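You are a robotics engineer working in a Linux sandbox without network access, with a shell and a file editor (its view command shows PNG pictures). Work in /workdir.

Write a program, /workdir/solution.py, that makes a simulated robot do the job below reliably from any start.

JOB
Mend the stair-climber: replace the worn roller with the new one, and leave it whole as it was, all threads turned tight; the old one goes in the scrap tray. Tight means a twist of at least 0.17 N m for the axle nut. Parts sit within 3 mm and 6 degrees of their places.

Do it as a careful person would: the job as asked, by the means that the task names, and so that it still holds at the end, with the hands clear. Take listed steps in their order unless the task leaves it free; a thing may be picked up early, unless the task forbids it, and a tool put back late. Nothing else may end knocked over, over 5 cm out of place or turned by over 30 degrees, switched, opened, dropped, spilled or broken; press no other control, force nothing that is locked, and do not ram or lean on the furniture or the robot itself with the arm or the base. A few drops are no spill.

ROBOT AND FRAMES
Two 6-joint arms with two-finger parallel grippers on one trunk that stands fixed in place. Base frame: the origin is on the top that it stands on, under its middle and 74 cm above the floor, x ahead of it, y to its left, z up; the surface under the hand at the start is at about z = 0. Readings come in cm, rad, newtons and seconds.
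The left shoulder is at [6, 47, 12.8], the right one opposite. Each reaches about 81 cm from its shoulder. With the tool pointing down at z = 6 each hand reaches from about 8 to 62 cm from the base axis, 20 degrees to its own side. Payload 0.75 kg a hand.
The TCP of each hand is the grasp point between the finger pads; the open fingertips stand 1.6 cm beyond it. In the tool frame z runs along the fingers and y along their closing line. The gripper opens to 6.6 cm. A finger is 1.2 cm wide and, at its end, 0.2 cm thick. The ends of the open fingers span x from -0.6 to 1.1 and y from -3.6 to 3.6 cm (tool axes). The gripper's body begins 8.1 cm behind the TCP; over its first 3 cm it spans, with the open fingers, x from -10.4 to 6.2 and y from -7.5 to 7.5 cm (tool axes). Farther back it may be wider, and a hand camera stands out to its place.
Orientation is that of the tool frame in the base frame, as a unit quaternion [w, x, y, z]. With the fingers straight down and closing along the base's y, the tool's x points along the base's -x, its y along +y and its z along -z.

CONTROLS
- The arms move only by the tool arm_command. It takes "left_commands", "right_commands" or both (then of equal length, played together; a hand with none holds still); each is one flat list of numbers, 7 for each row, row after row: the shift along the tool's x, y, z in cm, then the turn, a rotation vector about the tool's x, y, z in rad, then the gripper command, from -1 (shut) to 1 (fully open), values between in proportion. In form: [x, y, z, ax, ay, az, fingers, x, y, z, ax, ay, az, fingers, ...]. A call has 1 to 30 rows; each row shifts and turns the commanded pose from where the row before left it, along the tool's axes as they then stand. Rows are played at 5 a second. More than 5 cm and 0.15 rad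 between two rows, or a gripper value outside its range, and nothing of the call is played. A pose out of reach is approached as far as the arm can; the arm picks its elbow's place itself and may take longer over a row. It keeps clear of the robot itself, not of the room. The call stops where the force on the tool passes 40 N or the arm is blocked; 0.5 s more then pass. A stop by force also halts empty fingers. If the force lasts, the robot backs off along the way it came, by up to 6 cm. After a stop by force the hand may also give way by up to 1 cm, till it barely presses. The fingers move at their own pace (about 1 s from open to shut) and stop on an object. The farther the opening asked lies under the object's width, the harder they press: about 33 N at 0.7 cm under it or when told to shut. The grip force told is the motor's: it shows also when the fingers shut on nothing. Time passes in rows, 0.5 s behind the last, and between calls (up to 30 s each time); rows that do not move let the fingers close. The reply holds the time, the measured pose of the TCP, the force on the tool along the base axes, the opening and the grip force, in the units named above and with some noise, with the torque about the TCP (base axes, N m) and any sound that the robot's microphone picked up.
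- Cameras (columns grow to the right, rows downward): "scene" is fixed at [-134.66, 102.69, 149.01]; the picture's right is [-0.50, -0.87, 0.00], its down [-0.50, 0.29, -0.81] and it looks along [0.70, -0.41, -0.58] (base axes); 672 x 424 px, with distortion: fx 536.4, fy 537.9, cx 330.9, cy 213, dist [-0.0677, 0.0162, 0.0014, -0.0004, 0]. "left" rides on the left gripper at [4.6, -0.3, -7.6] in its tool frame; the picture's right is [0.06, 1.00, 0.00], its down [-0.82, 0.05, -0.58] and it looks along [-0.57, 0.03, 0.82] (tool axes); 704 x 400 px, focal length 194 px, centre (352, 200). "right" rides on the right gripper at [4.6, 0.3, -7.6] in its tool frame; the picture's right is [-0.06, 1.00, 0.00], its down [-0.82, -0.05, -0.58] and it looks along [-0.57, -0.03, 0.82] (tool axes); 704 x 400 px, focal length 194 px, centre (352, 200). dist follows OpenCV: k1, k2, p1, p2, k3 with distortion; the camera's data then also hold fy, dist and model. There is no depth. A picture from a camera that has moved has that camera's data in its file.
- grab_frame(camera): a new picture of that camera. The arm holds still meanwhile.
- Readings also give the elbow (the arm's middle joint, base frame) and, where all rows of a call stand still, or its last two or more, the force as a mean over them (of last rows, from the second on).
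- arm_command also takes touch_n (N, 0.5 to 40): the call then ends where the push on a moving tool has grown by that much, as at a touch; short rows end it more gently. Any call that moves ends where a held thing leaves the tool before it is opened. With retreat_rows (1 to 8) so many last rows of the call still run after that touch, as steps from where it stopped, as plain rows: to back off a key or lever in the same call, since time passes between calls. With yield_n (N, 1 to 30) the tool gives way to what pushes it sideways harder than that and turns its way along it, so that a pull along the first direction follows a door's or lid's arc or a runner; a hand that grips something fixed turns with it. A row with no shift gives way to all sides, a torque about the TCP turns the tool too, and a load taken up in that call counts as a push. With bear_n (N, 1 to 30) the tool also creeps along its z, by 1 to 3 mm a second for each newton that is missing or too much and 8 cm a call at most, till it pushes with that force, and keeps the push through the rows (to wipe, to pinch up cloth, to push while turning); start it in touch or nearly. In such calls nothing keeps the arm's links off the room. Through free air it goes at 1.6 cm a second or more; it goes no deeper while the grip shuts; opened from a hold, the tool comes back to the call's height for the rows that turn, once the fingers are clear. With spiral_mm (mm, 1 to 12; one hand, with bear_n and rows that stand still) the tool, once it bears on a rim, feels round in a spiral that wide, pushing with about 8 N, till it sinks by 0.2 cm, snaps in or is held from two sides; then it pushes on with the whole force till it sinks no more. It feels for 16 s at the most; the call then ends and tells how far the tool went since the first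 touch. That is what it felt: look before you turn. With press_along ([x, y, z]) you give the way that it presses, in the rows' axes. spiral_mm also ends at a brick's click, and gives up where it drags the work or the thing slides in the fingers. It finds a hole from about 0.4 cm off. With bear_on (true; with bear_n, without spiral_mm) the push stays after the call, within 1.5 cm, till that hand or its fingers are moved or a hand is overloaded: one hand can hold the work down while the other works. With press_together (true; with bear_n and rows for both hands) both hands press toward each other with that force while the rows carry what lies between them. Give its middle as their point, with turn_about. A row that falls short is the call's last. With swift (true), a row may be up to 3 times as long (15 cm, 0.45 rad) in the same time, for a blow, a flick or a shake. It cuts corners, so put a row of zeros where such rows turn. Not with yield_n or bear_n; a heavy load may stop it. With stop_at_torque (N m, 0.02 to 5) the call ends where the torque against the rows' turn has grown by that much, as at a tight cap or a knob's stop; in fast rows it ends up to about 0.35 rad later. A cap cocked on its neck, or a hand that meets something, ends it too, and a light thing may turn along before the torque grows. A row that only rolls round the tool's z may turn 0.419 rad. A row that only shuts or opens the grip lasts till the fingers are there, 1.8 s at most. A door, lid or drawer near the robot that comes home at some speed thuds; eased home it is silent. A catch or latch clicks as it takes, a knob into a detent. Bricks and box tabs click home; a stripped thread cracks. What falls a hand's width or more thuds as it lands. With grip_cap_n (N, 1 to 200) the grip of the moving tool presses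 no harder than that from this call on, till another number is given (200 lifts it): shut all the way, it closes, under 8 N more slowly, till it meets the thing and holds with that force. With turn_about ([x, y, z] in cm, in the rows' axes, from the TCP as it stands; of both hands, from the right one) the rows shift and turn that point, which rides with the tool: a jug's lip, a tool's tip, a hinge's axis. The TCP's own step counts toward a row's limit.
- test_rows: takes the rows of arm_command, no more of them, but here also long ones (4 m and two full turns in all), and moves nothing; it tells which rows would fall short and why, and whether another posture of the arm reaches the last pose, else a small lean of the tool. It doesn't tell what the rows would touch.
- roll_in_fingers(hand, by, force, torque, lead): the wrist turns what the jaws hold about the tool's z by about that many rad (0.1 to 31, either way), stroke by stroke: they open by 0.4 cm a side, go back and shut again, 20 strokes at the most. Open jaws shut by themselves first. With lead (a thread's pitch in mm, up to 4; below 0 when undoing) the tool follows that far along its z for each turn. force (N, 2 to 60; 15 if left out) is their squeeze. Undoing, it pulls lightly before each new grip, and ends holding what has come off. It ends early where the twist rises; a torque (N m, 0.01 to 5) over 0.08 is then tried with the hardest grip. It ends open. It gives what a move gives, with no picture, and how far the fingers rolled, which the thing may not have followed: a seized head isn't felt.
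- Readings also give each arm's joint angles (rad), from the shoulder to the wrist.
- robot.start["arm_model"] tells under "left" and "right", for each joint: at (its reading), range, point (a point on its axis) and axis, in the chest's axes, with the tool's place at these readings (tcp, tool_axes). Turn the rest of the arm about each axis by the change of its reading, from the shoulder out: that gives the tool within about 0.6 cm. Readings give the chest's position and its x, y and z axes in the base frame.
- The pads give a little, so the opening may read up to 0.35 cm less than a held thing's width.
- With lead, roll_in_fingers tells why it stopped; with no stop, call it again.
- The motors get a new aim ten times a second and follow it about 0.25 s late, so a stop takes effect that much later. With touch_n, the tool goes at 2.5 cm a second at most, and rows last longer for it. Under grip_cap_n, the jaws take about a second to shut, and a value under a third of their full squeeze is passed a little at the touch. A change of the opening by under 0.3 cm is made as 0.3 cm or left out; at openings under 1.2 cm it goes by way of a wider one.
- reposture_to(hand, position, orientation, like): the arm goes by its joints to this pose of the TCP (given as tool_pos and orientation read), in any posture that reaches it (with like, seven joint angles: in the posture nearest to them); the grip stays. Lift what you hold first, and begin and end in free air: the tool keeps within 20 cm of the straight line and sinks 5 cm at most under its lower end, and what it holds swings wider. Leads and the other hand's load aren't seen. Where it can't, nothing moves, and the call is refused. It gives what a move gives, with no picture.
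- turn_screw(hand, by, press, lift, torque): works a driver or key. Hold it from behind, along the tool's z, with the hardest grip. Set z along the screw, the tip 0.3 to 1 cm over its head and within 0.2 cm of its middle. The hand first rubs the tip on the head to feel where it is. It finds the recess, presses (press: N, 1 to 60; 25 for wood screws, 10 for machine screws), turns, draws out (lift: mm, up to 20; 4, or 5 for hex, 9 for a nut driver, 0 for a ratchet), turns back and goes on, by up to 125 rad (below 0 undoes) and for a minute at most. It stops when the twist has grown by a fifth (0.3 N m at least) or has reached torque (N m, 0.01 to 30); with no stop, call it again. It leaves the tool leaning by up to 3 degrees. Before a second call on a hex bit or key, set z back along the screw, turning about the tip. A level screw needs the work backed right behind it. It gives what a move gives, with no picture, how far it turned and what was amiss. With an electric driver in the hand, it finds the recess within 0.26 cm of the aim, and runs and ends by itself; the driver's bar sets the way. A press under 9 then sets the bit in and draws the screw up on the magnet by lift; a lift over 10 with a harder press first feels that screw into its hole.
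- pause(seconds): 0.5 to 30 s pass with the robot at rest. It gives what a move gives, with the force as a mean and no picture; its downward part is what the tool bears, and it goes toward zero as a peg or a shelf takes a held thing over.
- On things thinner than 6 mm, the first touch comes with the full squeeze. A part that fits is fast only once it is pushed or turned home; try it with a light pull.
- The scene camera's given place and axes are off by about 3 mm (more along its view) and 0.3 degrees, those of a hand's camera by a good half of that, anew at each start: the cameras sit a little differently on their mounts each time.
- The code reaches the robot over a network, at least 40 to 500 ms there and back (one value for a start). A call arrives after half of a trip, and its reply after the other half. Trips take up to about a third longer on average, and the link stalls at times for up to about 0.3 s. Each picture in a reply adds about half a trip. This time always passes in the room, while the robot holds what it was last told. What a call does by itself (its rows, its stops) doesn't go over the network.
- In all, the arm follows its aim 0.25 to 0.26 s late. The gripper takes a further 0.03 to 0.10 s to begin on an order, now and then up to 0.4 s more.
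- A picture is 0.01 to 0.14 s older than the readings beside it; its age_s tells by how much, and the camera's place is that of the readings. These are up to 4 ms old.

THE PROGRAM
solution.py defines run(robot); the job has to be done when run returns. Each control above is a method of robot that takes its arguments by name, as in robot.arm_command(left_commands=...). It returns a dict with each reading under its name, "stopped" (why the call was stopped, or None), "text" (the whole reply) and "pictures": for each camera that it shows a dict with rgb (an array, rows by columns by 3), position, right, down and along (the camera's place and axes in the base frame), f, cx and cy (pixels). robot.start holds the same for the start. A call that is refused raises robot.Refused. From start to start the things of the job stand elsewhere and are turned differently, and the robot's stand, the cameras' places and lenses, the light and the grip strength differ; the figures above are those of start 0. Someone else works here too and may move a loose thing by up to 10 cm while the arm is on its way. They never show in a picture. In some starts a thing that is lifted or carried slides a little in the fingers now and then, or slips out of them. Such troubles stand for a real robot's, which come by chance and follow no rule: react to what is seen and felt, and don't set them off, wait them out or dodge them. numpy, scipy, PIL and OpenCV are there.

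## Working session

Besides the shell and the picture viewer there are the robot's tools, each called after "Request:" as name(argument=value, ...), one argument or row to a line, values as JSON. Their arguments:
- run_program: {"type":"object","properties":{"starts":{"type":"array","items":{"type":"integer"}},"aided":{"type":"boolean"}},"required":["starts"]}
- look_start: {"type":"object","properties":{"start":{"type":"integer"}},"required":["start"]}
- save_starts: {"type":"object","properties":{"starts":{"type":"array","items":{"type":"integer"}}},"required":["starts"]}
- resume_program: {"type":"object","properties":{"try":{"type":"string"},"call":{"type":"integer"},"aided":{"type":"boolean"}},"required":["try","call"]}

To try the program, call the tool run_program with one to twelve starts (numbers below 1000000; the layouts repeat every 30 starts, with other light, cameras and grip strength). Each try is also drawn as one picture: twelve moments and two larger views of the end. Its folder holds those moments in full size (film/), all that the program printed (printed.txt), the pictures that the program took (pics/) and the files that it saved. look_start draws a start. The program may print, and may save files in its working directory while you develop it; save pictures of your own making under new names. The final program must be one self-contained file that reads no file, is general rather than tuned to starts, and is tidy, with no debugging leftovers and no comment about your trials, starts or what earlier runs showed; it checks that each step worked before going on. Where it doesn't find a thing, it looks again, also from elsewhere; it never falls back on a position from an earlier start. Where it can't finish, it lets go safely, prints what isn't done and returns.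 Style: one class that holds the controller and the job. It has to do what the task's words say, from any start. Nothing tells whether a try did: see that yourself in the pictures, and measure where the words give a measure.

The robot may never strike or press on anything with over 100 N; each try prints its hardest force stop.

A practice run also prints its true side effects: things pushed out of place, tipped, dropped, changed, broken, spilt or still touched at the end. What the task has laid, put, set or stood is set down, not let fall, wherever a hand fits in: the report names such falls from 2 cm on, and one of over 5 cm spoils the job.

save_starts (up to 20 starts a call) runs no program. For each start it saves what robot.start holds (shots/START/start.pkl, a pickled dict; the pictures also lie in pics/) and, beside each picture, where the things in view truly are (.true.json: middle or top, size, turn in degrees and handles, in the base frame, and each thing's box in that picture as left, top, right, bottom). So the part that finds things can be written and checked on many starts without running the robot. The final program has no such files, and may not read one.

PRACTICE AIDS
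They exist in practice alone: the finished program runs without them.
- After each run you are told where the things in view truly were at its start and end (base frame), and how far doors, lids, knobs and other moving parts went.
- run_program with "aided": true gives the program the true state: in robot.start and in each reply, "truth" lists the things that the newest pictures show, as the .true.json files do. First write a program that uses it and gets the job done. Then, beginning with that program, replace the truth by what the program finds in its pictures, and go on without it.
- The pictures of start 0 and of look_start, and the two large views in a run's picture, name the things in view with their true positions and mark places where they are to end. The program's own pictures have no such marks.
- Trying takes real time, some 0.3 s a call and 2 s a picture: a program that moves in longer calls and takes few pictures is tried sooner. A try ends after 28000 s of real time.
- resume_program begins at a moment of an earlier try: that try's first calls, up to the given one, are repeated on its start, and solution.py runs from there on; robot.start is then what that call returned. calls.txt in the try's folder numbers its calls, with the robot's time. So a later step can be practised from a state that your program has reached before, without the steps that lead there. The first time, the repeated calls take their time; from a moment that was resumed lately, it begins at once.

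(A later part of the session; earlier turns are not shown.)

```bash
cd /workdir; sed -n 1,420p dev/main.py
```

```text
"""Mend the stair-climber: swap its worn roller for the new one and build it up again.

The right hand does the work. Its camera matches a model of the climber to the edges in each picture; that
tells where the hand truly is, and from many such sightings the arm's own errors are learnt. Lengths are in
cm, angles in rad and poses are 4 x 4 matrices. A part's own frame lies in the middle of its underside.
"""
import re
from functools import partial
from types import SimpleNamespace as Data

import cv2
import numpy as np
from scipy import ndimage
from scipy.spatial import Delaunay, cKDTree
from scipy.spatial.transform import Rotation

JOINTS = [0, 1, 3, 4, 5, 6]                                     # the readings' joints that move
SLACK = np.array([3.0, 15.0, 7.0, 4.0, 4.0, 4.5]) * 1e-3        # how far friction lets each trail its aim
STIFFNESS = np.array([50, 120, 200, 50, 40, 10])                # N m per rad
TIP = 1.6                                                       # from the TCP to the fingertips
OPEN = 6.6
SAFE = 15.0                                                     # height of the TCP that clears the climber
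THREAD = 34.5                                                   # a nut's way from tight to free
TWIST = 0.29                                                    # N m for the nuts, well above the 0.17 asked
WOOD = np.array([1.16, 1.0, 0.7])                               # the table's hue under neutral light

# seat: height of the underside on the climber; hold: height of the fingertips over the underside;
# pin: top of what the part slides on; edge: where that pin first fills the part's bore.
PARTS = {
    "cap": Data(seat=9.3, radius=1.4, height=1.8, hold=0.4, pin=10.15, edge=10.15, colour="red"),
    "collar": Data(seat=8.2, radius=1.52, height=1.0, hold=0.35, pin=10.15, edge=10.15, colour="pale"),
    "nut": Data(seat=7.2, radius=1.18, height=1.6, hold=0.6, pin=7.8, edge=7.8, colour="yellow"),
    "plate": Data(seat=6.7, radius=1.66, height=1.5, hold=0.75, pin=10.15, edge=10.15, colour="blue"),
    "spacer": Data(seat=5.7, radius=1.05, height=1.0, hold=0.25, pin=7.8, edge=6.7, colour="brass"),
    "roller": Data(seat=3.7, radius=2.78, height=2.0, hold=0.5, pin=7.8, edge=6.7, colour="orange"),
    "worn": Data(seat=3.7, radius=2.78, height=2.0, hold=0.5, pin=7.8, edge=6.7, colour="grey"),
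}
TAKE_OFF = ["cap", "collar", "nut0", "nut1", "nut2", "plate", "spacer", "worn"]
PUT_ON = ["roller", "spacer", "plate", "nut0", "nut1", "nut2", "collar", "cap"]
AXLES = [5.2 * np.array([np.cos(a), np.sin(a)]) for a in np.radians([0, 120, 240])]
TRAY = Data(length=8.5, width=6.0, height=3.0, floor=0.4)       # half its length and width
CELL = 0.5
TABLE = np.stack(np.meshgrid(np.arange(-14, 52, CELL), np.arange(-56, 42, CELL), [0.0], indexing="ij"), -1)[:, :, 0]
LOOKOUTS = [((20, -9, 26), 1.0), ((19, -22, 26), 0.0), ((15, -18, 26), 3.0), ((15, -2, 22), -0.2),
            ((27, -30, 29), 0.3), ((26, -8, 24), 1.8), ((12, -12, 24), 1.4), ((27, -36, 24), 1.9),
            ((7, -22, 22), 1.6)]
WAYPOINTS = [(18, -17), (16, -4), (13, -27)]
MAST = [(5, 4), (3.3, 10), (1.7, 14), (1.7, 19), (1.7, 24), (1.7, 29), (1.7, 40)]       # radius at each height


def frame(position=(0, 0, 0), turn=(0, 0, 0)):
    pose = np.eye(4)
    pose[:3, :3] = Rotation.from_rotvec(turn).as_matrix()
    pose[:3, 3] = position
    return pose


def frame_of(position, axes):
    return frame(position, Rotation.from_matrix(np.transpose(axes)).as_rotvec())


def turn_of(pose):
    return Rotation.from_matrix(pose[:3, :3]).as_rotvec()


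def yaw_of(pose):
    return np.arctan2(pose[1, 0], pose[0, 0])


def wrap(angle):
    return (angle + np.pi) % (2 * np.pi) - np.pi


def inv(pose):
    return np.linalg.inv(pose)


def apply(pose, points):
    return np.asarray(points) @ pose[:3, :3].T + pose[:3, 3]


def gap(goal, pose):
    return np.r_[goal[:3, 3] - pose[:3, 3], turn_of(goal @ inv(pose))]


def apart(a, b):
    """Distance seen from above."""
    return np.linalg.norm(np.asarray(a)[..., :2] - np.asarray(b)[..., :2], axis=-1)


def raised(pose, rise):
    return frame((0, 0, rise)) @ pose


def downward(position, yaw, lean=0.0):
    """Tool pose with the fingers down and the camera looking along yaw; they point that way by the lean."""
    return frame(position, (0, 0, yaw)) @ np.diag([-1.0, 1.0, -1.0, 1.0]) @ frame(turn=(0, -lean, 0))


def ramp(x, low, high):
    return np.clip((x - low) / (high - low), 0, 1)


def disc(radius):
    steps = np.arange(-int(radius), int(radius) + 1)
    return np.hypot(steps, steps[:, None]) <= radius


def lathe(profile, centre=(0, 0), sides=40):
    a = np.arange(sides) * 2 * np.pi / sides
    return np.vstack([np.c_[centre[0] + r * np.cos(a), centre[1] + r * np.sin(a), np.full(sides, z)]
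                      for r, z in profile])


def box(x, y, z):
    return np.array([[a, b, c] for a in x for b in y for c in z], float)


def placed(pose, shapes):
    return [(apply(pose, cloud), colour, solid) for cloud, colour, solid in shapes]


def kind_of(name):
    return name.rstrip("012")


def likeness(colour, rgb):
    """How far each pixel is of that colour, from 0 to 1; None for "any"."""
    r, g, b = rgb[..., 0], rgb[..., 1], rgb[..., 2]
    top = np.maximum(np.maximum(r, g), b) + 8
    warm, gold = (r - g) / top, (g - b) / top
    rules = {
        "red": lambda: ramp(warm, 0.25, 0.45) * ramp(gold, 0.16, 0.06),
        "ruddy": lambda: ramp(warm, 0.22, 0.38) * ramp(gold, 0.34, 0.24),
        "orange": lambda: ramp(warm, 0.16, 0.28) * ramp(gold, 0.06, 0.16),
        "yellow": lambda: np.maximum(ramp(gold, 0.3, 0.44) * ramp(warm, 0.32, 0.22),
                                     0.7 * ramp(np.minimum(r, g), 244, 252)),
        "brass": lambda: ramp(warm + gold, 0.45, 0.65) * ramp(warm, 0.42, 0.32),
        "pale": lambda: ramp(abs(warm + gold), 0.28, 0.1) * ramp(top, 50, 90),
        "grey": lambda: ramp(abs(warm + gold - 0.11), 0.22, 0.11) * ramp(top, 252, 235),
        "blue": lambda: ramp(warm + gold, 0.1, -0.15),
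        "dark": lambda: ramp(top, 150, 70),
        "wood": lambda: (ramp(gold, 0.08, 0.14) * ramp(gold, 0.38, 0.32) * ramp(warm, 0.26, 0.2) * ramp(top, 70, 90)),
    }
    return rules[colour]() if colour in rules else None


class Mender:
    """The arm's controller, its sight and the job. A step that goes wrong raises RuntimeError."""

    def __init__(self, robot):
        self.robot, self.reading, self.rested = robot, robot.start, True
        self.site = self.worn = self.tray = self.bare = self.plate_place = self.held = None
        self.walls = self.mast = np.vstack([lathe([(r, z)], (-0.15 * z, 0), 16) for r, z in MAST])
        self.berth = 1.0                    # the robot refuses poses close to its mast
        self.cap_is_fast, self.scrapped = True, False
        self.star = np.eye(4)               # the star has some play on its stand, which is at self.site
        self.mounted = set(TAKE_OFF)
        self.tight = {"nut0", "nut1", "nut2"}
        self.thread = dict.fromkeys(self.tight, THREAD)     # how far each nut is turned on
        self.loose = {}                     # poses of the parts on the table
        self.failed = []                    # tool poses from which one of them could not be taken
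        self.wood = 1e4 * WOOD              # sum of the table's pixels seen so far
        self.use_arm("left")

    # ---------------------------------------------------------------- kinematics

    def use_arm(self, hand):
        start = self.robot.start
        model = start["arm_model"][hand]
        chest = frame_of(start["chest position"], start["chest axes"])
        axes = np.array(model["axis"])[JOINTS] @ chest[:3, :3].T
        self.hand, self.opening = hand, OPEN
        self.chain = Data(at=np.array(model["at"])[JOINTS], limits=np.array(model["range"])[JOINTS],
                          points=apply(chest, np.array(model["point"])[JOINTS]),
                          axes=axes / np.linalg.norm(axes, axis=1, keepdims=True),
                          tool=chest @ frame_of(model["tcp"], model["tool_axes"]))
        self.errors, self.fix, self.sightings = np.zeros(8), np.eye(4), []
        self.way, self.bias = np.zeros(6), np.zeros(6)
        self.q = self.read_joints(start)
        self.command = self.q.copy()
        picture = start["pictures"][hand]
        camera = frame_of(picture["position"], [picture[k] for k in ("right", "down", "along")])
        self.given_mount = self.mount = inv(self.forward(self.q)[0]) @ camera

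    def forward(self, q):
        """The tool's pose as the robot reckons it, and its Jacobian."""
        chain = self.chain
        turns = Rotation.from_rotvec(chain.axes * (q - chain.at)[:, None]).as_matrix()
        pose, points, axes = np.eye(4), [], []
        for turn, point, axis in zip(turns, chain.points, chain.axes):
            points.append(apply(pose, point))
            axes.append(pose[:3, :3] @ axis)
            step = np.eye(4)
            step[:3, :3], step[:3, 3] = turn, point - turn @ point
            pose = pose @ step
        pose = pose @ chain.tool
        return pose, np.vstack([np.cross(axes, pose[:3, 3] - points).T, np.transpose(axes)])

    def modelled(self, q, errors):
        """The same with six joint offsets and the sag of shoulder and elbow."""
        jacobian = self.forward(q)[1]
        q = q + errors[:6]
        q[1:3] -= errors[6:] * jacobian[2, 1:3] / 35
        return self.forward(q)

    def tool_pose(self, q=None):
        return self.fix @ self.modelled(self.q if q is None else q, self.errors)[0]

    def solve(self, goal, q):
        """Joint angles for this pose near q, or None. All but the wrist's roll are within their ranges."""
        goal, (low, high) = inv(self.fix) @ goal, self.chain.limits.T
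        for _ in range(25):
            pose, jacobian = self.modelled(q, self.errors)
            step = np.linalg.lstsq(jacobian, gap(goal, pose), rcond=None)[0]
            q = q + step * min(1, 0.4 / max(abs(step).max(), 1e-9))
            if abs(step).max() < 5e-5:
                return q if ((q > low + 0.05) & (q < high - 0.05))[:5].all() else None
        return None

    def bearing(self, point):
        """The direction from the shoulder: the yaw at which the wrist is not rolled."""
        x, y, _ = point - self.chain.points[0]
        return np.arctan2(y, x)

    def posture(self, goal):
        """Joint angles for this pose with the elbow up, or None."""
        bearing = self.bearing(goal[:3, 3])
        q = self.solve(goal, np.array([bearing, 0, 1.5, 0, 1.5, bearing - yaw_of(goal) + np.pi]))
        return None if q is None or abs(wrap(q[5])) > 3.03 else np.r_[q[:5], wrap(q[5])]

    def reaches(self, goal):
        q = self.posture(goal)
        return q is not None and q[2] > 0.35 and abs(q[5]) < 2.9

    def read_joints(self, reading):
        """The joint angles, made finer by the tool's pose in the same reading."""
        q = np.array(reading[self.hand + "_joint angles"])[JOINTS]
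        pose, jacobian = self.forward(q)
        told = frame(reading[self.hand + "_tool_pos"],
                     Rotation.from_quat(np.roll(reading[self.hand + "_orientation"], -1)).as_rotvec())
        weight = 1 / np.array([0.012] * 3 + [8e-4] * 3)
        rows = np.vstack([np.eye(6) / 8e-4, jacobian * weight[:, None]])
        return q + np.linalg.lstsq(rows, np.r_[np.zeros(6), gap(told, pose) * weight], rcond=None)[0]

    # -------------------------------------------------------------------- motion

    def width(self):
        return self.reading[self.hand + "_width"]

    def load(self):
        return self.reading[self.hand + "_wrist_force"][2]

    def twist(self):
        return self.reading[self.hand + "_torque"][2]

    def row(self, shift=(0, 0, 0), turn=(0, 0, 0)):
        return [float(v) for v in (*shift, *turn, 2 * self.opening / OPEN - 1)]

    def send(self, rows, **options):
        """Plays rows. A stop is a trouble unless an option asked for it."""
        self.rested = not any(rows[-1][:6])
        for k in range(0, len(rows), 30):
            self.reading = self.robot.arm_command(**{self.hand + "_commands": sum(rows[k:k + 30], [])}, **options)
            self.q = self.read_joints(self.reading)
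            text = self.reading["text"]
            for sound in re.findall("snap|click|pop", "".join(re.findall("heard:.*", text))):
                self.cap_is_fast = sound != "pop"
            if self.reading["stopped"] or "out of reach" in text:
                self.command, self.way = self.q + self.bias, np.zeros(6)
                self.berth += 0.4 * ("robot's body" in text)
                if options and self.reading["stopped"]:
                    return
                raise RuntimeError((self.reading["stopped"] or "the arm fell short").split(" (the")[0])

    def play(self, commands=(), rest=1):
        """Leads the arm's aim through these joint angles."""
        rows, last = [], self.forward(self.command)[0]
        for command in commands:
            pose = self.forward(command)[0]
            step = inv(last) @ pose
            turn = turn_of(step)
            count = int(max(np.linalg.norm(step[:3, 3]) / 4.8, np.linalg.norm(turn) / 0.145)) + 1
            rows += [self.row(apply(frame(turn=-turn * k / count), step[:3, 3] / count), turn / count)
                     for k in range(count)]
            last, self.command = pose, command
        self.send(rows + [self.row()] * rest)

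    def jaws(self, opening):
        self.opening = min(opening, OPEN)
        self.play(rest=2)

    def roll(self, angle, **options):
        """Turns the wrist alone to this angle."""
        turn = angle - self.command[5]
        count = int(abs(turn) / 0.41) + 1
        self.command = np.r_[self.command[:5], angle]
        self.send([self.row(turn=(0, 0, turn / count))] * count, **options)

    def route(self, q, goals, pace):
        """Joint angles from q along straight ways through these poses, with the wrist rolling as its range allows."""
        path = [q]
        for goal in goals:
            start, roll, end = self.tool_pose(path[-1]), path[-1][5], self.posture(goal)
            if end is None:
                raise RuntimeError("a pose is out of reach")
            shift, turn = np.split(gap(goal, start), 2)
            count = int(max(np.linalg.norm(shift) / pace, np.linalg.norm(turn) / 0.135, abs(end[5] - roll) / 0.135)) + 1
            for share in np.r_[np.arange(1, count), count - 0.2, count] / count:
                pose = frame(turn=turn * share) @ start
                pose[:3, 3] = start[:3, 3] + shift * share
                q = self.solve(pose, q)
                if q is None:
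                    raise RuntimeError("a way is out of reach")
                path.append(np.r_[q[:5], roll + share * (end[5] - roll)])
            q = path[-1]
        return path[1:]

    def move(self, *goals, pace=3.0, rest=1, free=True):
        """Goes through these poses, with each joint's aim ahead of it by its friction."""
        commands, lead, turning, moved = [], self.command - self.q, self.q.copy(), np.zeros(6, bool)
        for q in self.route(self.q, goals, pace):
            going = abs(q - turning) > 0.003
            self.way[going] = np.sign(q - turning)[going]
            turning[going], moved = q[going], moved | going
            lead = np.where(going, self.bias + self.way * SLACK, lead)
            commands.append(q + lead)
        self.play(commands, rest)
        if np.linalg.norm(gap(goals[-1], self.tool_pose()) * [1, 1, 1, 15, 15, 15]) > 3:
            self.relax()
            raise RuntimeError("the hand has not followed")
        if free:
            self.bias[moved] += 0.5 * (self.command - self.q - self.way * SLACK - self.bias)[moved]

    def above(self, pose, height):
        """The same pose at this height, drawn in toward the shoulder as far as reach demands."""
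        bearing = self.bearing(pose[:3, 3])
        poses = [frame((-draw * np.cos(bearing), -draw * np.sin(bearing), height - pose[2, 3])) @ pose
                 for draw in range(8)]
        return next((high for high in poses if (q := self.posture(high)) is not None and q[2] > 0.3), poses[0])

    def rise(self, height=SAFE, pace=3.0):
        here = self.tool_pose()
        if here[2, 3] < height - 0.6:
            self.move(self.above(here, height), pace=pace, rest=0, free=False)

    def squeeze(self, goals):
        """How much room is wanting, summed along the way through these poses."""
        load = apply(self.held.pose, self.points(self.shapes(self.held.name))) if self.held else np.zeros((0, 3))
        try:
            path = self.route(self.q, goals, 3.0)
        except RuntimeError:
            return np.inf
        return sum(max(3 - self.room(self.tool_pose(q), self.width(), self.walls, load), 0) ** 2 for q in path)

    def travel(self, goal):
        """Goes up, across above the climber and down; by way of an open place where the straight way is tight."""
        height = SAFE + 3.5 * (self.tilt() > 0.5)
        self.rise(height)
        self.fix = np.eye(4)
        way = [self.above(goal, height) if goal[2, 3] < height - 0.5 else goal]
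        if self.squeeze(way) > 1 and self.posture(way[0]) is not None:
            rolls, points = (self.q[5], self.posture(way[0])[5]), [(*point, height) for point in WAYPOINTS]
            detours = [[downward(point, self.bearing(point) - roll) for roll in rolls] + way for point in points]
            way = min([way] + detours, key=lambda goals: self.squeeze(goals) + 0.4 * len(goals))
        self.move(*way, *([] if way[-1] is goal else [goal]), rest=2)

    def glide(self, goal, along=(0, 0, -1)):
        """Comes down on a pose in short steps, each of which makes up for the miss of the last."""
        slope = np.divide(along, along[2])
        if self.tool_pose()[2, 3] > goal[2, 3] + 1.4:
            self.move(frame(0.9 * slope) @ goal, pace=0.6, rest=0)
        for _ in range(8):
            left = self.tool_pose()[2, 3] - goal[2, 3]
            if left < 0.1:
                return
            q = self.solve(frame(max(left - 0.5, 0.35 * left) * slope) @ goal, self.q)
            if q is None or self.command[1] - self.q[1] - self.bias[1] > 2.2 * SLACK[1]:
                break
            step = q - self.q
            if step[1] > 0.002:
                step[1] += 0.8 * (1 - self.way[1]) * SLACK[1]
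                self.way[1] = 1
            self.play([self.command + 0.6 * step, self.command + step], rest=0)
        if left > 0.25:
            raise RuntimeError("the hand does not get down")

    def offset(self, goal):
        """The fingertips' way to the goal, outward, sideways and up, and what each joint does to it."""
        pose, tip = self.tool_pose(), np.array([0, 0, TIP])
        jacobian = self.forward(self.q)[1]
        jacobian = jacobian[:3] + np.cross(jacobian[3:].T, pose[:3, :3] @ tip).T
        side = jacobian[:, 0] / np.linalg.norm(jacobian[:, 0])
        axes = np.array([np.cross(side, (0, 0, 1)), side, (0, 0, 1)])
        return axes @ (apply(goal, tip) - apply(pose, tip)), axes @ jacobian

    def settle(self, goal, within):
        """Nudges the fingertips over the goal with the wrist, which leaves their height alone."""
        for gain in np.linspace(1, 0.4, 7):
            miss, jacobian = self.offset(goal)
            if np.hypot(*miss[:2]) < within / np.sqrt(gain):
                return
            step = np.zeros(6)
            for axis, joint in ((0, 4), (1, 3)):
                if abs(miss[axis]) > 0.6 * within:
                    step[joint] = 0.8 * miss[axis] / jacobian[axis, joint]
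            way = np.where(step, np.sign(step), self.way)
            step += 0.5 * gain * (way - self.way) * SLACK
            self.way = way
            self.play([self.command + gain * step])

    def heave(self, rise):
        """Raises or lowers the hand by the shoulder alone, which is straight; tells how far it went."""
        command, before = self.command.copy(), self.tool_pose()[2, 3]
        self.way[1] = -np.sign(rise)
        command[1] = self.q[1] + self.bias[1] + self.way[1] * SLACK[1] + rise / self.forward(self.q)[1][2, 1]
        self.play([(self.command + command) / 2, command], rest=2)
        return self.tool_pose()[2, 3] - before

    def lift(self, rise):
```

```bash
cd /workdir; cat dev/wrap.py; cat dev/main.py dev/wrap.py > solution.py; python -c "import ast;ast.parse(open('solution.py').read())"
```

```text
# ======================= development harness (not part of the final program)
import pickle as _pk, time as _time, os as _os, traceback as _tb, sys as _sys
np.set_printoptions(suppress=True, linewidth=200, precision=2)
rad = np.radians
class _Rec:
    def __init__(s, robot):
        s._r = robot; s.start = robot.start; s.Refused = robot.Refused; s.n = 0; s.log = open('log.txt', 'w'); s.raw = open('raw.txt', 'w'); s.truth = robot.start.get('truth'); s.t0 = _time.time(); s.m = None; s.clock = robot.start['clock']
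    def say(s, *a): print(f'[{s.n}]', *a, file=s.log, flush=True)
    def __getattr__(s, name):
        def call(**kw):
            r = getattr(s._r, name)(**kw); s.n += 1
            if r.get('truth'): s.truth = r['truth']
            if name not in ('grab_frame',):
                s.clock = r.get('clock', s.clock)
                known = ('clock', 'left', 'right_', 'right joints', 'chest', 'head', 'stops so')
                extra = [l for l in r['text'].split('\n') if not l.startswith(known)]
                if extra or r['stopped'] or name != 'arm_command': s.say('  !', name, {k: v for k, v in kw.items() if 'commands' not in k}, extra)
            return r
        return call
def say(*a): REC.say(*a)
def truth(name): return [(t['centre'], t['yaw'], t['tilt']) for t in (REC.truth or []) if name in t['name'] and 'centre' in t]
def _state(m): return {k: v for k, v in vars(m).items() if k not in ('robot', 'reading')}
def _line(m):
    p = m.tool_pose(); r = m.reading; h = m.hand; s = p if m.site is None else inv(m.site) @ p
    t = f"tip {apply(s, (0, 0, TIP))} ax {np.degrees(s[:2, 2]).round(1)} j6 {m.q[5]:.2f} lag {np.round((m.command - m.q) * 1e3).astype(int)} F {r[h + '_wrist_force']} Tz {r[h + '_torque'][2]} w {r[h + '_width']}"
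    if m.held:
        q = inv(m.site @ m.seat(m.held.name)) @ p @ m.held.pose
        if np.hypot(*q[:2, 3]) < 2: t += f" PART {(q[:3, 3] * 10).round(1)} {np.degrees(q[:2, 2]).round(1)}" + (f" yaw {np.degrees(yaw_of(q)):.1f}" if m.held.name == 'plate' else '')
    return t
def _short(x):
    if isinstance(x, np.ndarray): return str(x[:3, 3]) if x.shape == (4, 4) else str(x) if x.size < 7 else '..'
    if isinstance(x, (float, np.floating)): return f'{x:.2f}'
    if isinstance(x, (list, tuple)): return '(' + ','.join(_short(v) for v in x[:4]) + ')'
    if isinstance(x, Data): return '{' + ' '.join(k + '=' + _short(v) + (str(v[:3, 2]) if k == 'pose' else '') for k, v in vars(x).items() if k != 'high') + '}' if not hasattr(x, 'image') else 'V'
    if isinstance(x, (str, int, bool, np.bool_)) or x is None: return str(x)
    return '_'
def harness(robot):
    global REC
    REC = _Rec(robot); _os.makedirs('v', exist_ok=True)
    snap0, send0, fit0 = Mender.snap, Mender.send, Mender.fit
    def snap(self):
        v = snap0(self); d = dict(vars(v)); d['image'] = None; d['mask'] = None
        cv2.imwrite(f'v/{REC.n:04d}.png', v.image.astype('u1')[..., ::-1])
        st = _state(self); st.pop('sightings'); st.pop('walls'); st.pop('mast'); st['bare'] = None if self.bare is None else np.packbits(self.bare)
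        _pk.dump(dict(view=d, state=st, truth=REC.truth), open(f'v/{REC.n:04d}.pkl', 'wb'))
        return v
    def send(self, rows, **o):
        try: return send0(self, rows, **o)
        finally:
            f = _sys._getframe(1); names = []
            while f and len(names) < 4:
                if f.f_code.co_name not in ('play', 'traced'): names.append(f.f_code.co_name)
                f = f.f_back
            print(f'[{REC.n}] {REC.clock}', '<'.join(names[:3]), _line(self), file=REC.raw, flush=True)
    def fit(self, view, shapes, prior, *a, **k):
        f = fit0(self, view, shapes, prior, *a, **k); who = _sys._getframe(1).f_code.co_name
        if _sys._getframe(2).f_code.co_name != 'search' and who not in ('find_climber',):
            g = gap(f.pose, prior); print(f'[{REC.n}]    fit {who} {f.share:.2f} {f.count} d {(g[:3] * 10).round(1)} {np.degrees(g[3:]).round(1)}', file=REC.raw, flush=True)
        return f
    Mender.snap, Mender.send, Mender.fit = snap, send, fit
    def trace(name, state):
        f0 = getattr(Mender, name)
        def traced(self, *a, **k):
            try: r = f0(self, *a, **k)
            except Exception as e:
                say('  X', name, _short(a), repr(e)[:150]); raise
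            if name == 'look_in_hand': say('  held', self.held.name, (self.held.pose[:3, 3] * 10).round(1), np.degrees(self.held.pose[:2, 2]).round(1))
            else: say(name, _short(a), '->', _short(r), _line(self) if state else '')
            if name in ('survey', 'take_off', 'put_on'): save_state(self, name + (a[0] if name != 'survey' else ''))
            return r
        setattr(Mender, name, traced)
    for name in TRACE.split():
        if hasattr(Mender, name.rstrip('*')): trace(name.rstrip('*'), name.endswith('*'))
    return REC
TRACE = '''survey take_off put_on find_climber find_tray locate locate_tray choose_place stroke_range straddle* grip* unscrew* pull_cap* look_in_hand
 scrap on_pin tray_poses line_up* feel_around* sink* press* press_home* screw_on* is_seated touch_down* recover square_up* gauge_fingers* touch_cap*
 search_askew choose_askew_hold pick_askew* check_put'''
def save_state(m, tag):
    _pk.dump((REC.n, _state(m)), open(f'state_{tag}.pkl', 'wb')); say('STATE', tag, 'real', round(_time.time() - REC.t0), 'clock', m.reading['clock'])
def load_state(robot, path):
    m = Mender(robot) if 'arm_model' in robot.start and 'left' in robot.start.get('pictures', {}) else Mender.__new__(Mender)
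    n, d = _pk.load(open(path, 'rb')); vars(m).update(d); m.robot = robot; m.reading = robot.start; REC.n = n
    return m
_run0 = run
def run(robot):
    try: _run0(harness(robot))
    except Exception as e:
        say(_tb.format_exc()); print('ENDED', repr(e)[:200])
```

```bash
cd /workdir; sed -n 420,860p dev/main.py
```

```text
    def lift(self, rise):
        """Raises the hand a little, pulling with a few newtons at most."""
        goal = self.tool_pose()[2, 3] + rise
        self.heave(rise)
        for _ in range(4):
            left = goal - self.tool_pose()[2, 3]
            if left < 0.1:
                return
            self.play([self.command + np.eye(6)[1] * left / self.forward(self.q)[1][2, 1]], rest=2)

    def touch_down(self, most):
        """Lowers the hand till what it holds rests on something; tells whether it did."""
        floor = self.tool_pose()[2, 3] - most
        while self.tool_pose()[2, 3] > floor:
            if self.heave(-0.35) > -0.12 and self.heave(-0.5) > -0.15 and self.bears():
                return True
        return False

    def bears(self):
        """Whether the hand, having stopped on its way down, rests on something and does not just stick by friction."""
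        height = self.tool_pose()[2, 3]
        for _ in range(3):
            if self.load() > 7:
                break
            self.play([self.command + 0.005 * np.eye(6)[1]], rest=2)
            if self.tool_pose()[2, 3] < height - 0.12:
                self.bias[1] = self.command[1] - self.q[1] - SLACK[1]
                return False
        return True

    def relax(self):
        """Takes all push out of the arm, so that it stays put when the fingers let go."""
        self.way = np.zeros(6)
        self.play([self.q + self.bias], rest=0)

    def push(self, force):
        """What to add to the aim for a downward force."""
        return -force * self.forward(self.q)[1][2] / 100 / STIFFNESS

    # --------------------------------------------------------------------- sight

    def snap(self):
        if not self.rested:
            self.play()
        picture = self.robot.grab_frame(camera=self.hand)["pictures"][self.hand]
        view = Data(image=self.balance(picture["rgb"]), f=picture["f"], q=self.q, width=self.width(),
                    centre=np.array([picture["cx"], picture["cy"]]) - 0.5, camera=self.tool_pose() @ self.mount)
        self.mask_fingers(view)
        return view

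    def balance(self, rgb):
        """Takes the colour cast out of a picture by the hue of the table; white stays white."""
        pixels = rgb[::4, ::4].reshape(-1, 3).astype(float)
        r, g, b = pixels.T
        wood = (r > 120) & (r < 235) & (g > 0.7 * r) & (g < 0.95 * r) & (b > 0.58 * g) & (b < 0.8 * g)
        self.wood = self.wood + pixels[wood].sum(0)
        gains = np.minimum(WOOD * self.wood[1] / self.wood, 1.07)
        channels = [np.interp(rgb[..., k], (0, 232, 255), (0, 232 * gains[k], 255)) for k in range(3)]
        return np.dstack(channels).astype(np.float32)

    @staticmethod
    def project(view, points):
        return points[..., :2] / np.maximum(points[..., 2:], 0.3) * view.f + view.centre

    def sample(self, view, picture, points):
        """The picture's values at these points of the room, and which of them are in sight."""
        points = apply(inv(view.camera), points)
        u, v = np.moveaxis(np.round(np.clip(self.project(view, points), -9, 9999)).astype(int), -1, 0)
        rows, columns = view.mask.shape
        seen = (points[..., 2] > 1) & (u >= 0) & (u < columns) & (v >= 0) & (v < rows)
        u, v = u * seen, v * seen
        return picture[v, u], seen & (view.mask[v, u] == 0)

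    def cover(self, view, mask, points, rim):
        pixels = np.round(np.clip(self.project(view, points), -3000, 3000) * 8).astype(np.int32)
        hull = cv2.convexHull(pixels)
        cv2.fillConvexPoly(mask, hull, 1, shift=3)
        cv2.polylines(mask, [hull], True, 1, rim, shift=3)

    def hide(self, view, shapes, pose):
        for cloud, _, solid in shapes:
            if solid:
                self.cover(view, view.mask, apply(inv(view.camera) @ pose, cloud), 5)

    def mask_fingers(self, view):
        view.mask = np.zeros(view.image.shape[:2], np.uint8)
        blade = [(0.75, 0.13, 1.89), (0.75, 0.23, 1.89), (-0.29, 0.13, 1.89), (-1.6, 0.1, -5.7),
                 (1.85, 1.65, -2.9), (1.5, 0.1, -5.7), (1.0, 3.0, -5.7)]
        root = [(1.75, 1.5, -2.4), (2.0, 4.5, -2.6), (1.0, 7.0, -4.0), (-1.0, 7.0, -6.0), (-1.6, 0.1, -6.0)]
        for side in (-1, 1):
            for piece in (blade, root):
                points = (np.array(piece) + (0, view.width / 2, 0)) * (1, side, 1)
                self.cover(view, view.mask, apply(inv(self.mount), points), 4)

    def outline(self, view, points):
        """Evenly spaced points on a convex body's outline, and the outward directions there."""
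        pixels = self.project(view, points)
        hull = cv2.convexHull(pixels.astype(np.float32), returnPoints=False)[:, 0]
        hull = np.r_[hull, hull[0]]
        sides = np.diff(pixels[hull], axis=0)
        lengths = np.maximum(np.hypot(*sides.T), 1e-6)
        ends = np.r_[0, np.cumsum(lengths)]
        count = int(np.clip(ends[-1] / 2.5, 8, 400))
        along = (np.arange(count) + 0.5) * ends[-1] / count
        k = np.searchsorted(ends, along) - 1
        share, a, b = (along - ends[k]) / lengths[k], points[hull[k]], points[hull[k + 1]]
        share = share * a[:, 2] / (share * a[:, 2] + (1 - share) * b[:, 2])
        return a + share[:, None] * (b - a), (sides / lengths[:, None])[k][:, ::-1] * (1, -1)

    def visible(self, view, shapes, pose):
        """The pieces of these shapes' outlines that nothing hides."""
        mask, eye, found = view.mask.copy(), inv(pose)[:3, 3], []
        rows, columns = mask.shape
        depth = [(-round(cloud[:, 2].min(), 2), apart(cloud.mean(0), eye)) for cloud, _, _ in shapes]
        for k in sorted(range(len(shapes)), key=depth.__getitem__):
            cloud, colour, solid = shapes[k]
            points = apply(pose, cloud)
            if points[:, 2].min() < 1 or (not solid and eye[2] - cloud[0, 2] < 0.3 * apart(eye, cloud[0])):
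                continue
            if colour:
                samples, normals = self.outline(view, points)
                u, v = np.round(self.project(view, samples)).astype(int).T
                seen = (u > 2) & (u < columns - 3) & (v > 2) & (v < rows - 3)
                seen[seen] = mask[v[seen], u[seen]] == 0
                if seen.any():
                    found.append((colour, samples[seen], normals[seen], np.full(seen.sum(), k)))
            if solid:
                self.cover(view, mask, points, 3)
        return found

    @staticmethod
    def find_edges(view, pixels, normals, colour, reach):
        """How far out from each pixel the colour ends ("-colour": begins), and how clearly."""
        steps = np.arange(-reach - 2, reach + 2.01, 0.5)
        strip = 0
        for side in (-0.8, 0, 0.8):
            grid = (pixels + side * normals[:, ::-1] * (1, -1))[:, None] + steps[None, :, None] * normals[:, None]
            strip = strip + cv2.remap(view.image, grid.astype(np.float32), None, cv2.INTER_LINEAR,
                                      borderMode=cv2.BORDER_REPLICATE) / 3
        slope, steps = np.linalg.norm(strip[:, 2:] - strip[:, :-2], axis=-1), steps[1:-1]
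        response = np.minimum(slope / (0.25 * strip.mean(-1)[:, 1:-1] + 12), 1.5)
        alike = likeness(colour.lstrip("-"), strip)
        if alike is not None:
            alike = np.pad(-alike if colour[0] == "-" else alike, ((0, 0), (2, 2)), "edge")
            response *= np.clip(alike[:, :-6] - alike[:, 6:], 0, 1)
        response *= np.exp(-0.5 * (steps / (reach + 1)) ** 2)
        response[:, :3] = response[:, -3:] = 0
        each, peak = np.arange(len(pixels)), response.argmax(1)
        strength = response[each, peak]
        window = np.clip(peak[:, None] + np.arange(-2, 3), 0, len(steps) - 1)
        peak = window[each, slope[each[:, None], window].argmax(1)]
        window = np.clip(peak[:, None] + np.arange(-2, 3), 0, len(steps) - 1)
        mass = slope[each[:, None], window]
        mass = np.maximum(mass - 0.4 * mass.max(1, keepdims=True), 0) + 1e-6
        return (mass * steps[window]).sum(1) / mass.sum(1), ramp(strength, 0.1, 0.5)

    def fit(self, view, shapes, prior, spread, reaches=(6, 4, 2, 2), riders=()):
        """Moves the shapes from the prior pose till their outlines lie on the picture's edges.

        spread is how far the prior may be off along and about its axes. Riders move along, but may also
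        shift a little in the plane. The result's share is how much of the outline was found.
        """
        prior = inv(view.camera) @ prior
        pose, shift = prior, np.eye(4)
        stiffness = np.diag(1 / np.array([*spread, 0.04, 0.04, 0.012]) ** 2)
        for reach in reaches:
            found = self.visible(view, shapes + placed(shift, riders), pose)
            if not found:
                return Data(pose=view.camera @ pose, shift=shift, share=0.0, count=0)
            edges = [self.find_edges(view, self.project(view, s), n, colour, reach) for colour, s, n, _ in found]
            offsets, strength = (np.concatenate([e[k] for e in edges]) for k in (0, 1))
            samples, normals, owner = (np.concatenate([f[k] for f in found]) for k in (1, 2, 3))
            hits = self.project(view, samples) + normals * offsets[:, None]
            own, rides = apply(inv(pose), samples), owner >= len(shapes)
            for k in range(6):
                points = apply(pose, own)
                miss = ((hits - self.project(view, points)) * normals).sum(1)
                slope = np.c_[normals, -(normals * points[:, :2]).sum(1) / points[:, 2]] * view.f / points[:, 2:]
                slope = slope @ pose[:3, :3]
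                jacobian = np.c_[slope, np.cross(own, slope)]
                jacobian = np.c_[jacobian, jacobian[:, [0, 1, 5]] * rides[:, None]]
                weight = strength / (1 + (miss / max(0.7, reach * 0.6 ** k)) ** 2) ** 2
                drift = inv(prior) @ pose
                drift = np.r_[drift[:3, 3], turn_of(drift), shift[:2, 3], yaw_of(shift)]
                step = np.linalg.solve((jacobian.T * weight) @ jacobian + stiffness,
                                       (jacobian.T * weight) @ miss - stiffness @ drift)
                nudge = frame((*step[6:8], 0), (0, 0, step[8]))
                pose, shift, own[rides] = pose @ frame(step[:3], step[3:6]), nudge @ shift, apply(nudge, own[rides])
        good = (abs(miss) < 1.0) & (strength > 0.2)
        return Data(pose=view.camera @ pose, shift=shift, share=good.mean(), count=int(good.sum()))

    def calibrate_mount(self, view):
        """Finds how the camera truly sits from the edges of the fingers."""
        lines = (((0.75, 0.23, 1.894), (1.531, 1.34, -1.5), 24), ((-0.288, 0.13, 1.894), (0.75, 0.13, 1.894), 7),
                 ((-1.302, 0.13, -4.0), (-0.288, 0.13, 1.894), 40))

        def drawn(x):
            mount = frame(x[:3]) @ self.given_mount @ frame(turn=x[3:])
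            pixels, normals = [], []
            for side in (-1, 1):
                for a, b, count in lines:
                    points = (np.linspace(a, b, count + 4)[2:-2] + (0, view.width / 2, 0)) * (1, side, 1)
                    line = self.project(view, apply(inv(mount), points))
                    along = (line[-1] - line[0]) / np.linalg.norm(line[-1] - line[0])
                    pixels.append(line)
                    normals.append(np.tile(side * along[::-1] * (1, -1), (count, 1)))
            return mount, np.vstack(pixels), np.vstack(normals)

        x, stiffness = np.zeros(6), np.diag(1 / np.array([0.17] * 3 + [0.003] * 3) ** 2)
        for reach in (14, 14, 10, 6, 3, 3, 2):
            _, pixels, normals = drawn(x)
            miss, strength = self.find_edges(view, pixels, normals, "dark", reach)
            weight = 2 * strength / (1 + (miss * 3 / reach) ** 2) ** 2
            jacobian = np.array([((drawn(x + d * 1e-3)[1] - pixels) * normals).sum(1) / 1e-3 for d in np.eye(6)]).T
            x = x + np.linalg.solve((jacobian.T * weight) @ jacobian + stiffness,
                                    (jacobian.T * weight) @ miss - stiffness @ x)
        self.mount = drawn(x)[0]
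        view.camera = self.tool_pose() @ self.mount
        self.mask_fingers(view)
        return weight.mean() > 0.6

    # -------------------------------------------------------------------- shapes
    # A shape is a convex cloud of points, the colour of its outline (None: not looked for) and whether it
    # hides what is behind it.

    @staticmethod
    def shapes(name):
        kind = kind_of(name)
        if kind == "tray":
            corners = box((1 - TRAY.length, TRAY.length - 1), (1 - TRAY.width, TRAY.width - 1), (0,))
            return [(np.vstack([lathe([(0.7, 0), (1, TRAY.height - 0.2)], c, 12) for c in corners]), "ruddy", True)]
        if kind in ("roller", "worn"):
            tyre = lathe([(2.59, 0), (2.78, 0.47), (2.78, 1.53), (2.59, 2.0)])
            bore = (lathe([(0.63, 2.0)]), "any", False)
            if kind == "worn":
                return [(tyre, "any", True), bore]
            return [(tyre, "orange", True), (lathe([(1.93, 1.9)]), "-orange", False), bore]
        if kind == "nut":
            return [(lathe([(1.18, 0.3), (1.18, 1.55), (1.13, 1.6)]), "yellow", True),
                    (lathe([(0.31, 1.6)], sides=20), "-yellow", False)]
        if kind == "cap":
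            return [(lathe([(1.4, 0), (1.4, 1.43), (1.03, 1.7), (0.3, 1.8)]), "ruddy", True)]
        if kind in ("collar", "spacer"):
            radius = PARTS[kind].radius
            return [(lathe([(radius, 0), (radius, 1.0)]), "any", True), (lathe([(0.68, 1.0)]), "any", False)]
        arms = [np.vstack([lathe([(1.31, 0), (1.31, 0.5)], centre) for centre in (axle, (0, 0))]) for axle in AXLES]
        return [(lathe([(1.95, 0.02), (1.95, 0.5)]), None, True), (lathe([(1.66, 0.5), (1.66, 1.5)]), "any", True),
                (lathe([(0.68, 1.5)]), "any", False), *((arm, "blue", True) for arm in arms)]

    def seat(self, name):
        """A part's place in the frame of the climber's stand."""
        kind = kind_of(name)
        if kind in ("cap", "collar"):
            return frame((0, 0, PARTS[kind].seat))
        centre = (0, 0) if kind == "plate" else AXLES[self.worn if kind == name else int(name[-1])]
        return self.star @ frame((*centre, PARTS[kind].seat))

    def climber(self):
        """The shapes of the stand, and of the star with what is on it now."""
        stand = [(box((-5.43, 5.43), (-5.43, 5.43), (0, 0.68)), "blue", True)]
        star = [(lathe([(1.2, 3.6), (1.2, 6.7)]), "any", True)]
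        if "cap" not in self.mounted:
            foot = 9.21 if "collar" in self.mounted else 8.21 if "plate" in self.mounted else 6.71
            stand.append((lathe([(0.58, foot), (0.58, 10.0), (0.43, 10.15)]), "any", True))
        names = sorted(self.mounted)
        for k, axle in enumerate(AXLES):
            star.append((np.vstack([lathe([(1.3, 3.0), (1.3, 3.55)], c) for c in (axle, (0, 0))]), "any", True))
            if k != self.worn:
                names += [f"roller{k}", f"spacer{k}"]
            elif not self.mounted & {"worn", "roller"}:
                star += [(lathe([(0.93, 3.6), (0.93, 3.7)], axle), "-blue", True),
                         (lathe([(0.6, 3.71), (0.6, 6.6)], axle), "any", True)]
            elif "spacer" not in self.mounted:
                star.append((lathe([(0.6, 5.71), (0.6, 6.6)], axle), "any", True))
            if f"nut{k}" not in self.mounted:
                foot = 7.21 if "plate" in self.mounted else 6.71
                star.append((lathe([(0.3, foot), (0.3, 7.72), (0.22, 7.8)], axle), "any", True))
        star = placed(self.star, star)
        for name in names:
            shapes = placed(self.seat(name), self.shapes(name))
            if kind_of(name) in ("plate", "collar", "spacer"):      # these have play of their own
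                shapes = [(cloud, None, solid) for cloud, _, solid in shapes]
            (stand if name == "cap" else star).extend(shapes)
        return stand, star

    # ------------------------------------------------------------ finding things

    def sight(self, view, reaches=(6, 4, 2, 2), learn=False, guess=None):
        """Corrects the hand's pose by where the climber is seen; tells whether it was."""
        stand, star = self.climber()
        fit = self.fit(view, stand, self.site if guess is None else guess, [1, 1, 1, 0.1, 0.1, 0.1], reaches, star)
        if fit.share < 0.45 or fit.count < 70:
            return False
        camera = inv(fit.pose) @ view.camera
        if learn and fit.count > 150:
            self.sightings.append((view.q, camera @ inv(self.mount)))
            self.learn_errors()
        view.camera, self.star = self.site @ camera, fit.shift @ self.star
        self.fix = view.camera @ inv(self.mount) @ inv(self.modelled(view.q, self.errors)[0])
        return True

    def learn_errors(self):
        """Fits the arm's errors and the climber's place to all sightings."""
        spread = np.r_[[0.05] * 6, 0.02, 0.02, 3, 3, 0.1]

        def misses(x):
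            site = self.site @ frame((*x[8:10], 0), (0, 0, x[10]))
            gaps = [gap(site @ seen, self.modelled(q, x[:8])[0]) for q, seen in self.sightings]
            return np.r_[(np.array(gaps) / ([0.08] * 3 + [0.005] * 3)).ravel(), x / spread], site

        x = np.r_[self.errors, 0, 0, 0]
        for _ in range(2):
            miss = misses(x)[0]
            jacobian = np.array([(misses(x + d * 1e-4)[0] - miss) / 1e-4 for d in np.eye(11)]).T
            x -= np.linalg.lstsq(jacobian, miss, rcond=None)[0]
        self.errors, self.site = x[:8], misses(x)[1]

    def find_climber(self, view):
        """Tries each red spot as the cap, with the nuts and rollers at every turn around it."""
        alike = {c: cv2.blur(likeness(c, view.image), (3, 3)) for c in ("red", "yellow", "orange", "blue")}
        red = ((alike["red"] > 0.5) & (view.mask == 0)).astype(np.uint8)
        _, _, sizes, centres = cv2.connectedComponentsWithStats(red)
        corners = box((-4.6, 4.6), (-4.6, 4.6), (0.68,))
        nuts = [lathe([(0.7, 8.8)], axle, 6) for axle in AXLES]
        tyres = [lathe([(2.4, 5.6)], axle, 12) for axle in AXLES]

        def share(colour, points):
            values, seen = self.sample(view, alike[colour], points)
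            return (values * seen).mean()

        guesses, eye = [], view.camera[:3, 3]
        for size, centre in zip(sizes[1:, 4], centres[1:]):
            ray = view.camera[:3, :3] @ (*(centre - view.centre) / view.f, 1)
            depth = (10.4 - eye[2]) / min(ray[2], -0.05)
            if not 0.3 < size / (np.pi * (1.4 * view.f / depth) ** 2) < 3:
                continue
            for yaw in np.radians(np.arange(-180, 180, 6)):
                site = frame((eye + depth * ray) * (1, 1, 0), (0, 0, yaw))
                orange = [share("orange", apply(site, tyre)) for tyre in tyres]
                score = (sum(share("yellow", apply(site, nut)) for nut in nuts) + sum(orange) - 2 * min(orange)
                         + share("blue", apply(site, corners)))
                guesses.append((score, site, int(np.argmin(orange))))
        best = None
        for score, site, self.worn in sorted(guesses, key=lambda guess: -guess[0])[:8]:
            fit = self.fit(view, sum(self.climber(), []), site, [1, 1, 1, 0.1, 0.1, 0.1], (8, 5, 3, 2))
            if score > 1.5 and fit.share > 0.55 and (best is None or fit.count > best[0].count):
                best = fit, site, self.worn
        if best is None:
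            return False
        fit, self.site, self.worn = best
        self.sightings = []
        return self.sight(view, (3, 2), learn=True, guess=fit.pose)

    def votes(self, views, colour, points):
        """For each of these points, how many views see it, and how many of them in this colour."""
        sightings = hits = 0
        for view in views:
            alike, seen = self.sample(view, cv2.blur(likeness(colour, view.image), (3, 3)), points)
            seen &= apart(points, view.camera[:3, 3]) < 1.6 * view.camera[2, 3]
            sightings, hits = sightings + seen, hits + (seen & (alike > 0.5))
        return sightings, hits

    def map_table(self, views):
        sightings, hits = self.votes(views, "wood", TABLE)
        self.bare = ndimage.binary_opening(hits > 0.25 * sightings, disc(3))

    def raise_walls(self):
        """Takes what is not bare table to rise as steeply as the leaflet, which faces the robot."""
        small = (apart(TABLE, self.site[:3, 3]) < 9.5) | (apart(TABLE, (0, 0)) < 7) | self.on_tray(TABLE, 1.5)
        blocked = ~ndimage.binary_closing(np.pad(self.bare | small, 3), disc(3))[3:-3, 3:-3]
        behind = np.cumsum(blocked & (TABLE[..., 0] > self.site[0, 3] + 8), axis=0)
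        depth = np.maximum(ndimage.distance_transform_edt(blocked), ndimage.maximum_filter1d(behind, 11)) * CELL
        cells = np.dstack([TABLE[..., :2], 2.7 * depth])
        self.walls = np.vstack([cells[::2, ::2][((depth > 0) & (depth < 11))[::2, ::2]], self.mast])

    def on_tray(self, points, margin):
        points = abs(apply(inv(self.tray), points))
        return (points[..., 0] < TRAY.length + margin) & (points[..., 1] < TRAY.width + margin)

    def find_tray(self, views):
        sightings, hits = self.votes(views, "red", TABLE + (0, 0, 1.5))
        patches, count = ndimage.label(ndimage.binary_opening(hits > 0.4 * sightings, disc(2)))
        for k in range(1, count + 1):
            cells = TABLE[patches == k]
            centre, sides, turn = cv2.minAreaRect(cells[:, :2].astype(np.float32))
            if max(sides) < 12 or min(sides) < 8:
                continue
            guess = frame((*centre, 0), (0, 0, np.radians(turn + 90 * (sides[1] > sides[0]))))
            fits = [self.fit_tray(view, guess) for view in views]
            fit = max(fits, key=lambda fit: fit.count * (fit.share > 0.5))
            if fit.share > 0.5 and fit.count > 40:
                self.tray = fit.pose
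                return True
        return False

    def fit_tray(self, view, guess):
        return self.fit(view, self.shapes("tray"), guess, [2, 2, 0.15, 0.005, 0.005, 0.2], (16, 10, 6, 3, 2))

    def fit_loose(self, view, name, guess):
        """Fits a part that lies about there; the share is 0 where it does not lie at that height."""
        fit = self.fit(view, self.shapes(name), guess, [1, 1, 0.12, 0.01, 0.01, 0.15], (12, 8, 4, 2, 2))
        fit.share *= fit.count >= 12 and abs(fit.pose[2, 3] - guess[2, 3]) < 0.5
        fit.pose = frame(fit.pose[:3, 3], (0, 0, yaw_of(fit.pose)))
        return fit

    def open_ground(self):
        return self.bare | self.on_tray(TABLE, 1) | (apart(TABLE, self.site[:3, 3]) < 9)

    def search(self, view, name, least=0.65):
        """Looks for a part all over the table and the tray; gives the poses of what fits, the clearest first."""
        part = PARTS[kind_of(name)]
        self.hide(view, sum(self.climber(), []), self.site)
        cells = np.dstack([cv2.resize(TABLE[..., k], None, fx=2, fy=2) for k in range(3)])
        cells[..., 2] = TRAY.floor * self.on_tray(cells, 0)
        alike, seen = self.sample(view, likeness(part.colour, view.image), cells + (0, 0, 0.8 * part.height))
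        steps = np.arange(-20, 21) * CELL / 2
        radii = np.hypot(steps, steps[:, None])
        inner = (radii > 0.7 * part.radius) & (radii < 0.95 * part.radius)
        outer = (radii > 1.2 * part.radius + 0.3) & (radii < 1.2 * part.radius + 1)
        score = cv2.filter2D((alike * seen).astype(np.float32), -1, inner / inner.sum() - outer / outer.sum())
        peaks = (score == ndimage.maximum_filter(score, 9)) & (score > 0.35)
        open_ground = self.open_ground()
        others = [pose[:3, 3] for other, pose in self.loose.items() if other != name]
        yaw, found = yaw_of(self.loose.get(name, np.eye(4))), []
        for point, clearness in zip(cells[peaks], score[peaks]):
            around = abs(apart(TABLE, point) - part.radius - 1.5) < CELL
            if open_ground[around].mean() < 0.75 or any(apart(point, other) < 1.5 for other in others):
                continue
            turns = (0, 0.35, -0.35, 0.7, -0.7, 1.05) if name == "plate" else (0,)
            fit = max((self.fit_loose(view, name, frame(point, (0, 0, yaw + turn))) for turn in turns),
                      key=lambda fit: fit.share)
            if fit.share > 0.2:
                again = self.fit_loose(view, name, raised(fit.pose, point[2] - fit.pose[2, 3]))
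                fit = again if again.share > fit.share else fit
            if fit.share > least and self.has_colour(view, name, fit.pose):
                found.append((clearness * fit.share, fit.pose))
        return [pose for _, pose in sorted(found, key=lambda hit: -hit[0])]

    def fit_askew(self, views, name, pose):
        """Fits a roller in any position to several views; gives its pose and how much of it was found."""
        for _ in range(2):
```

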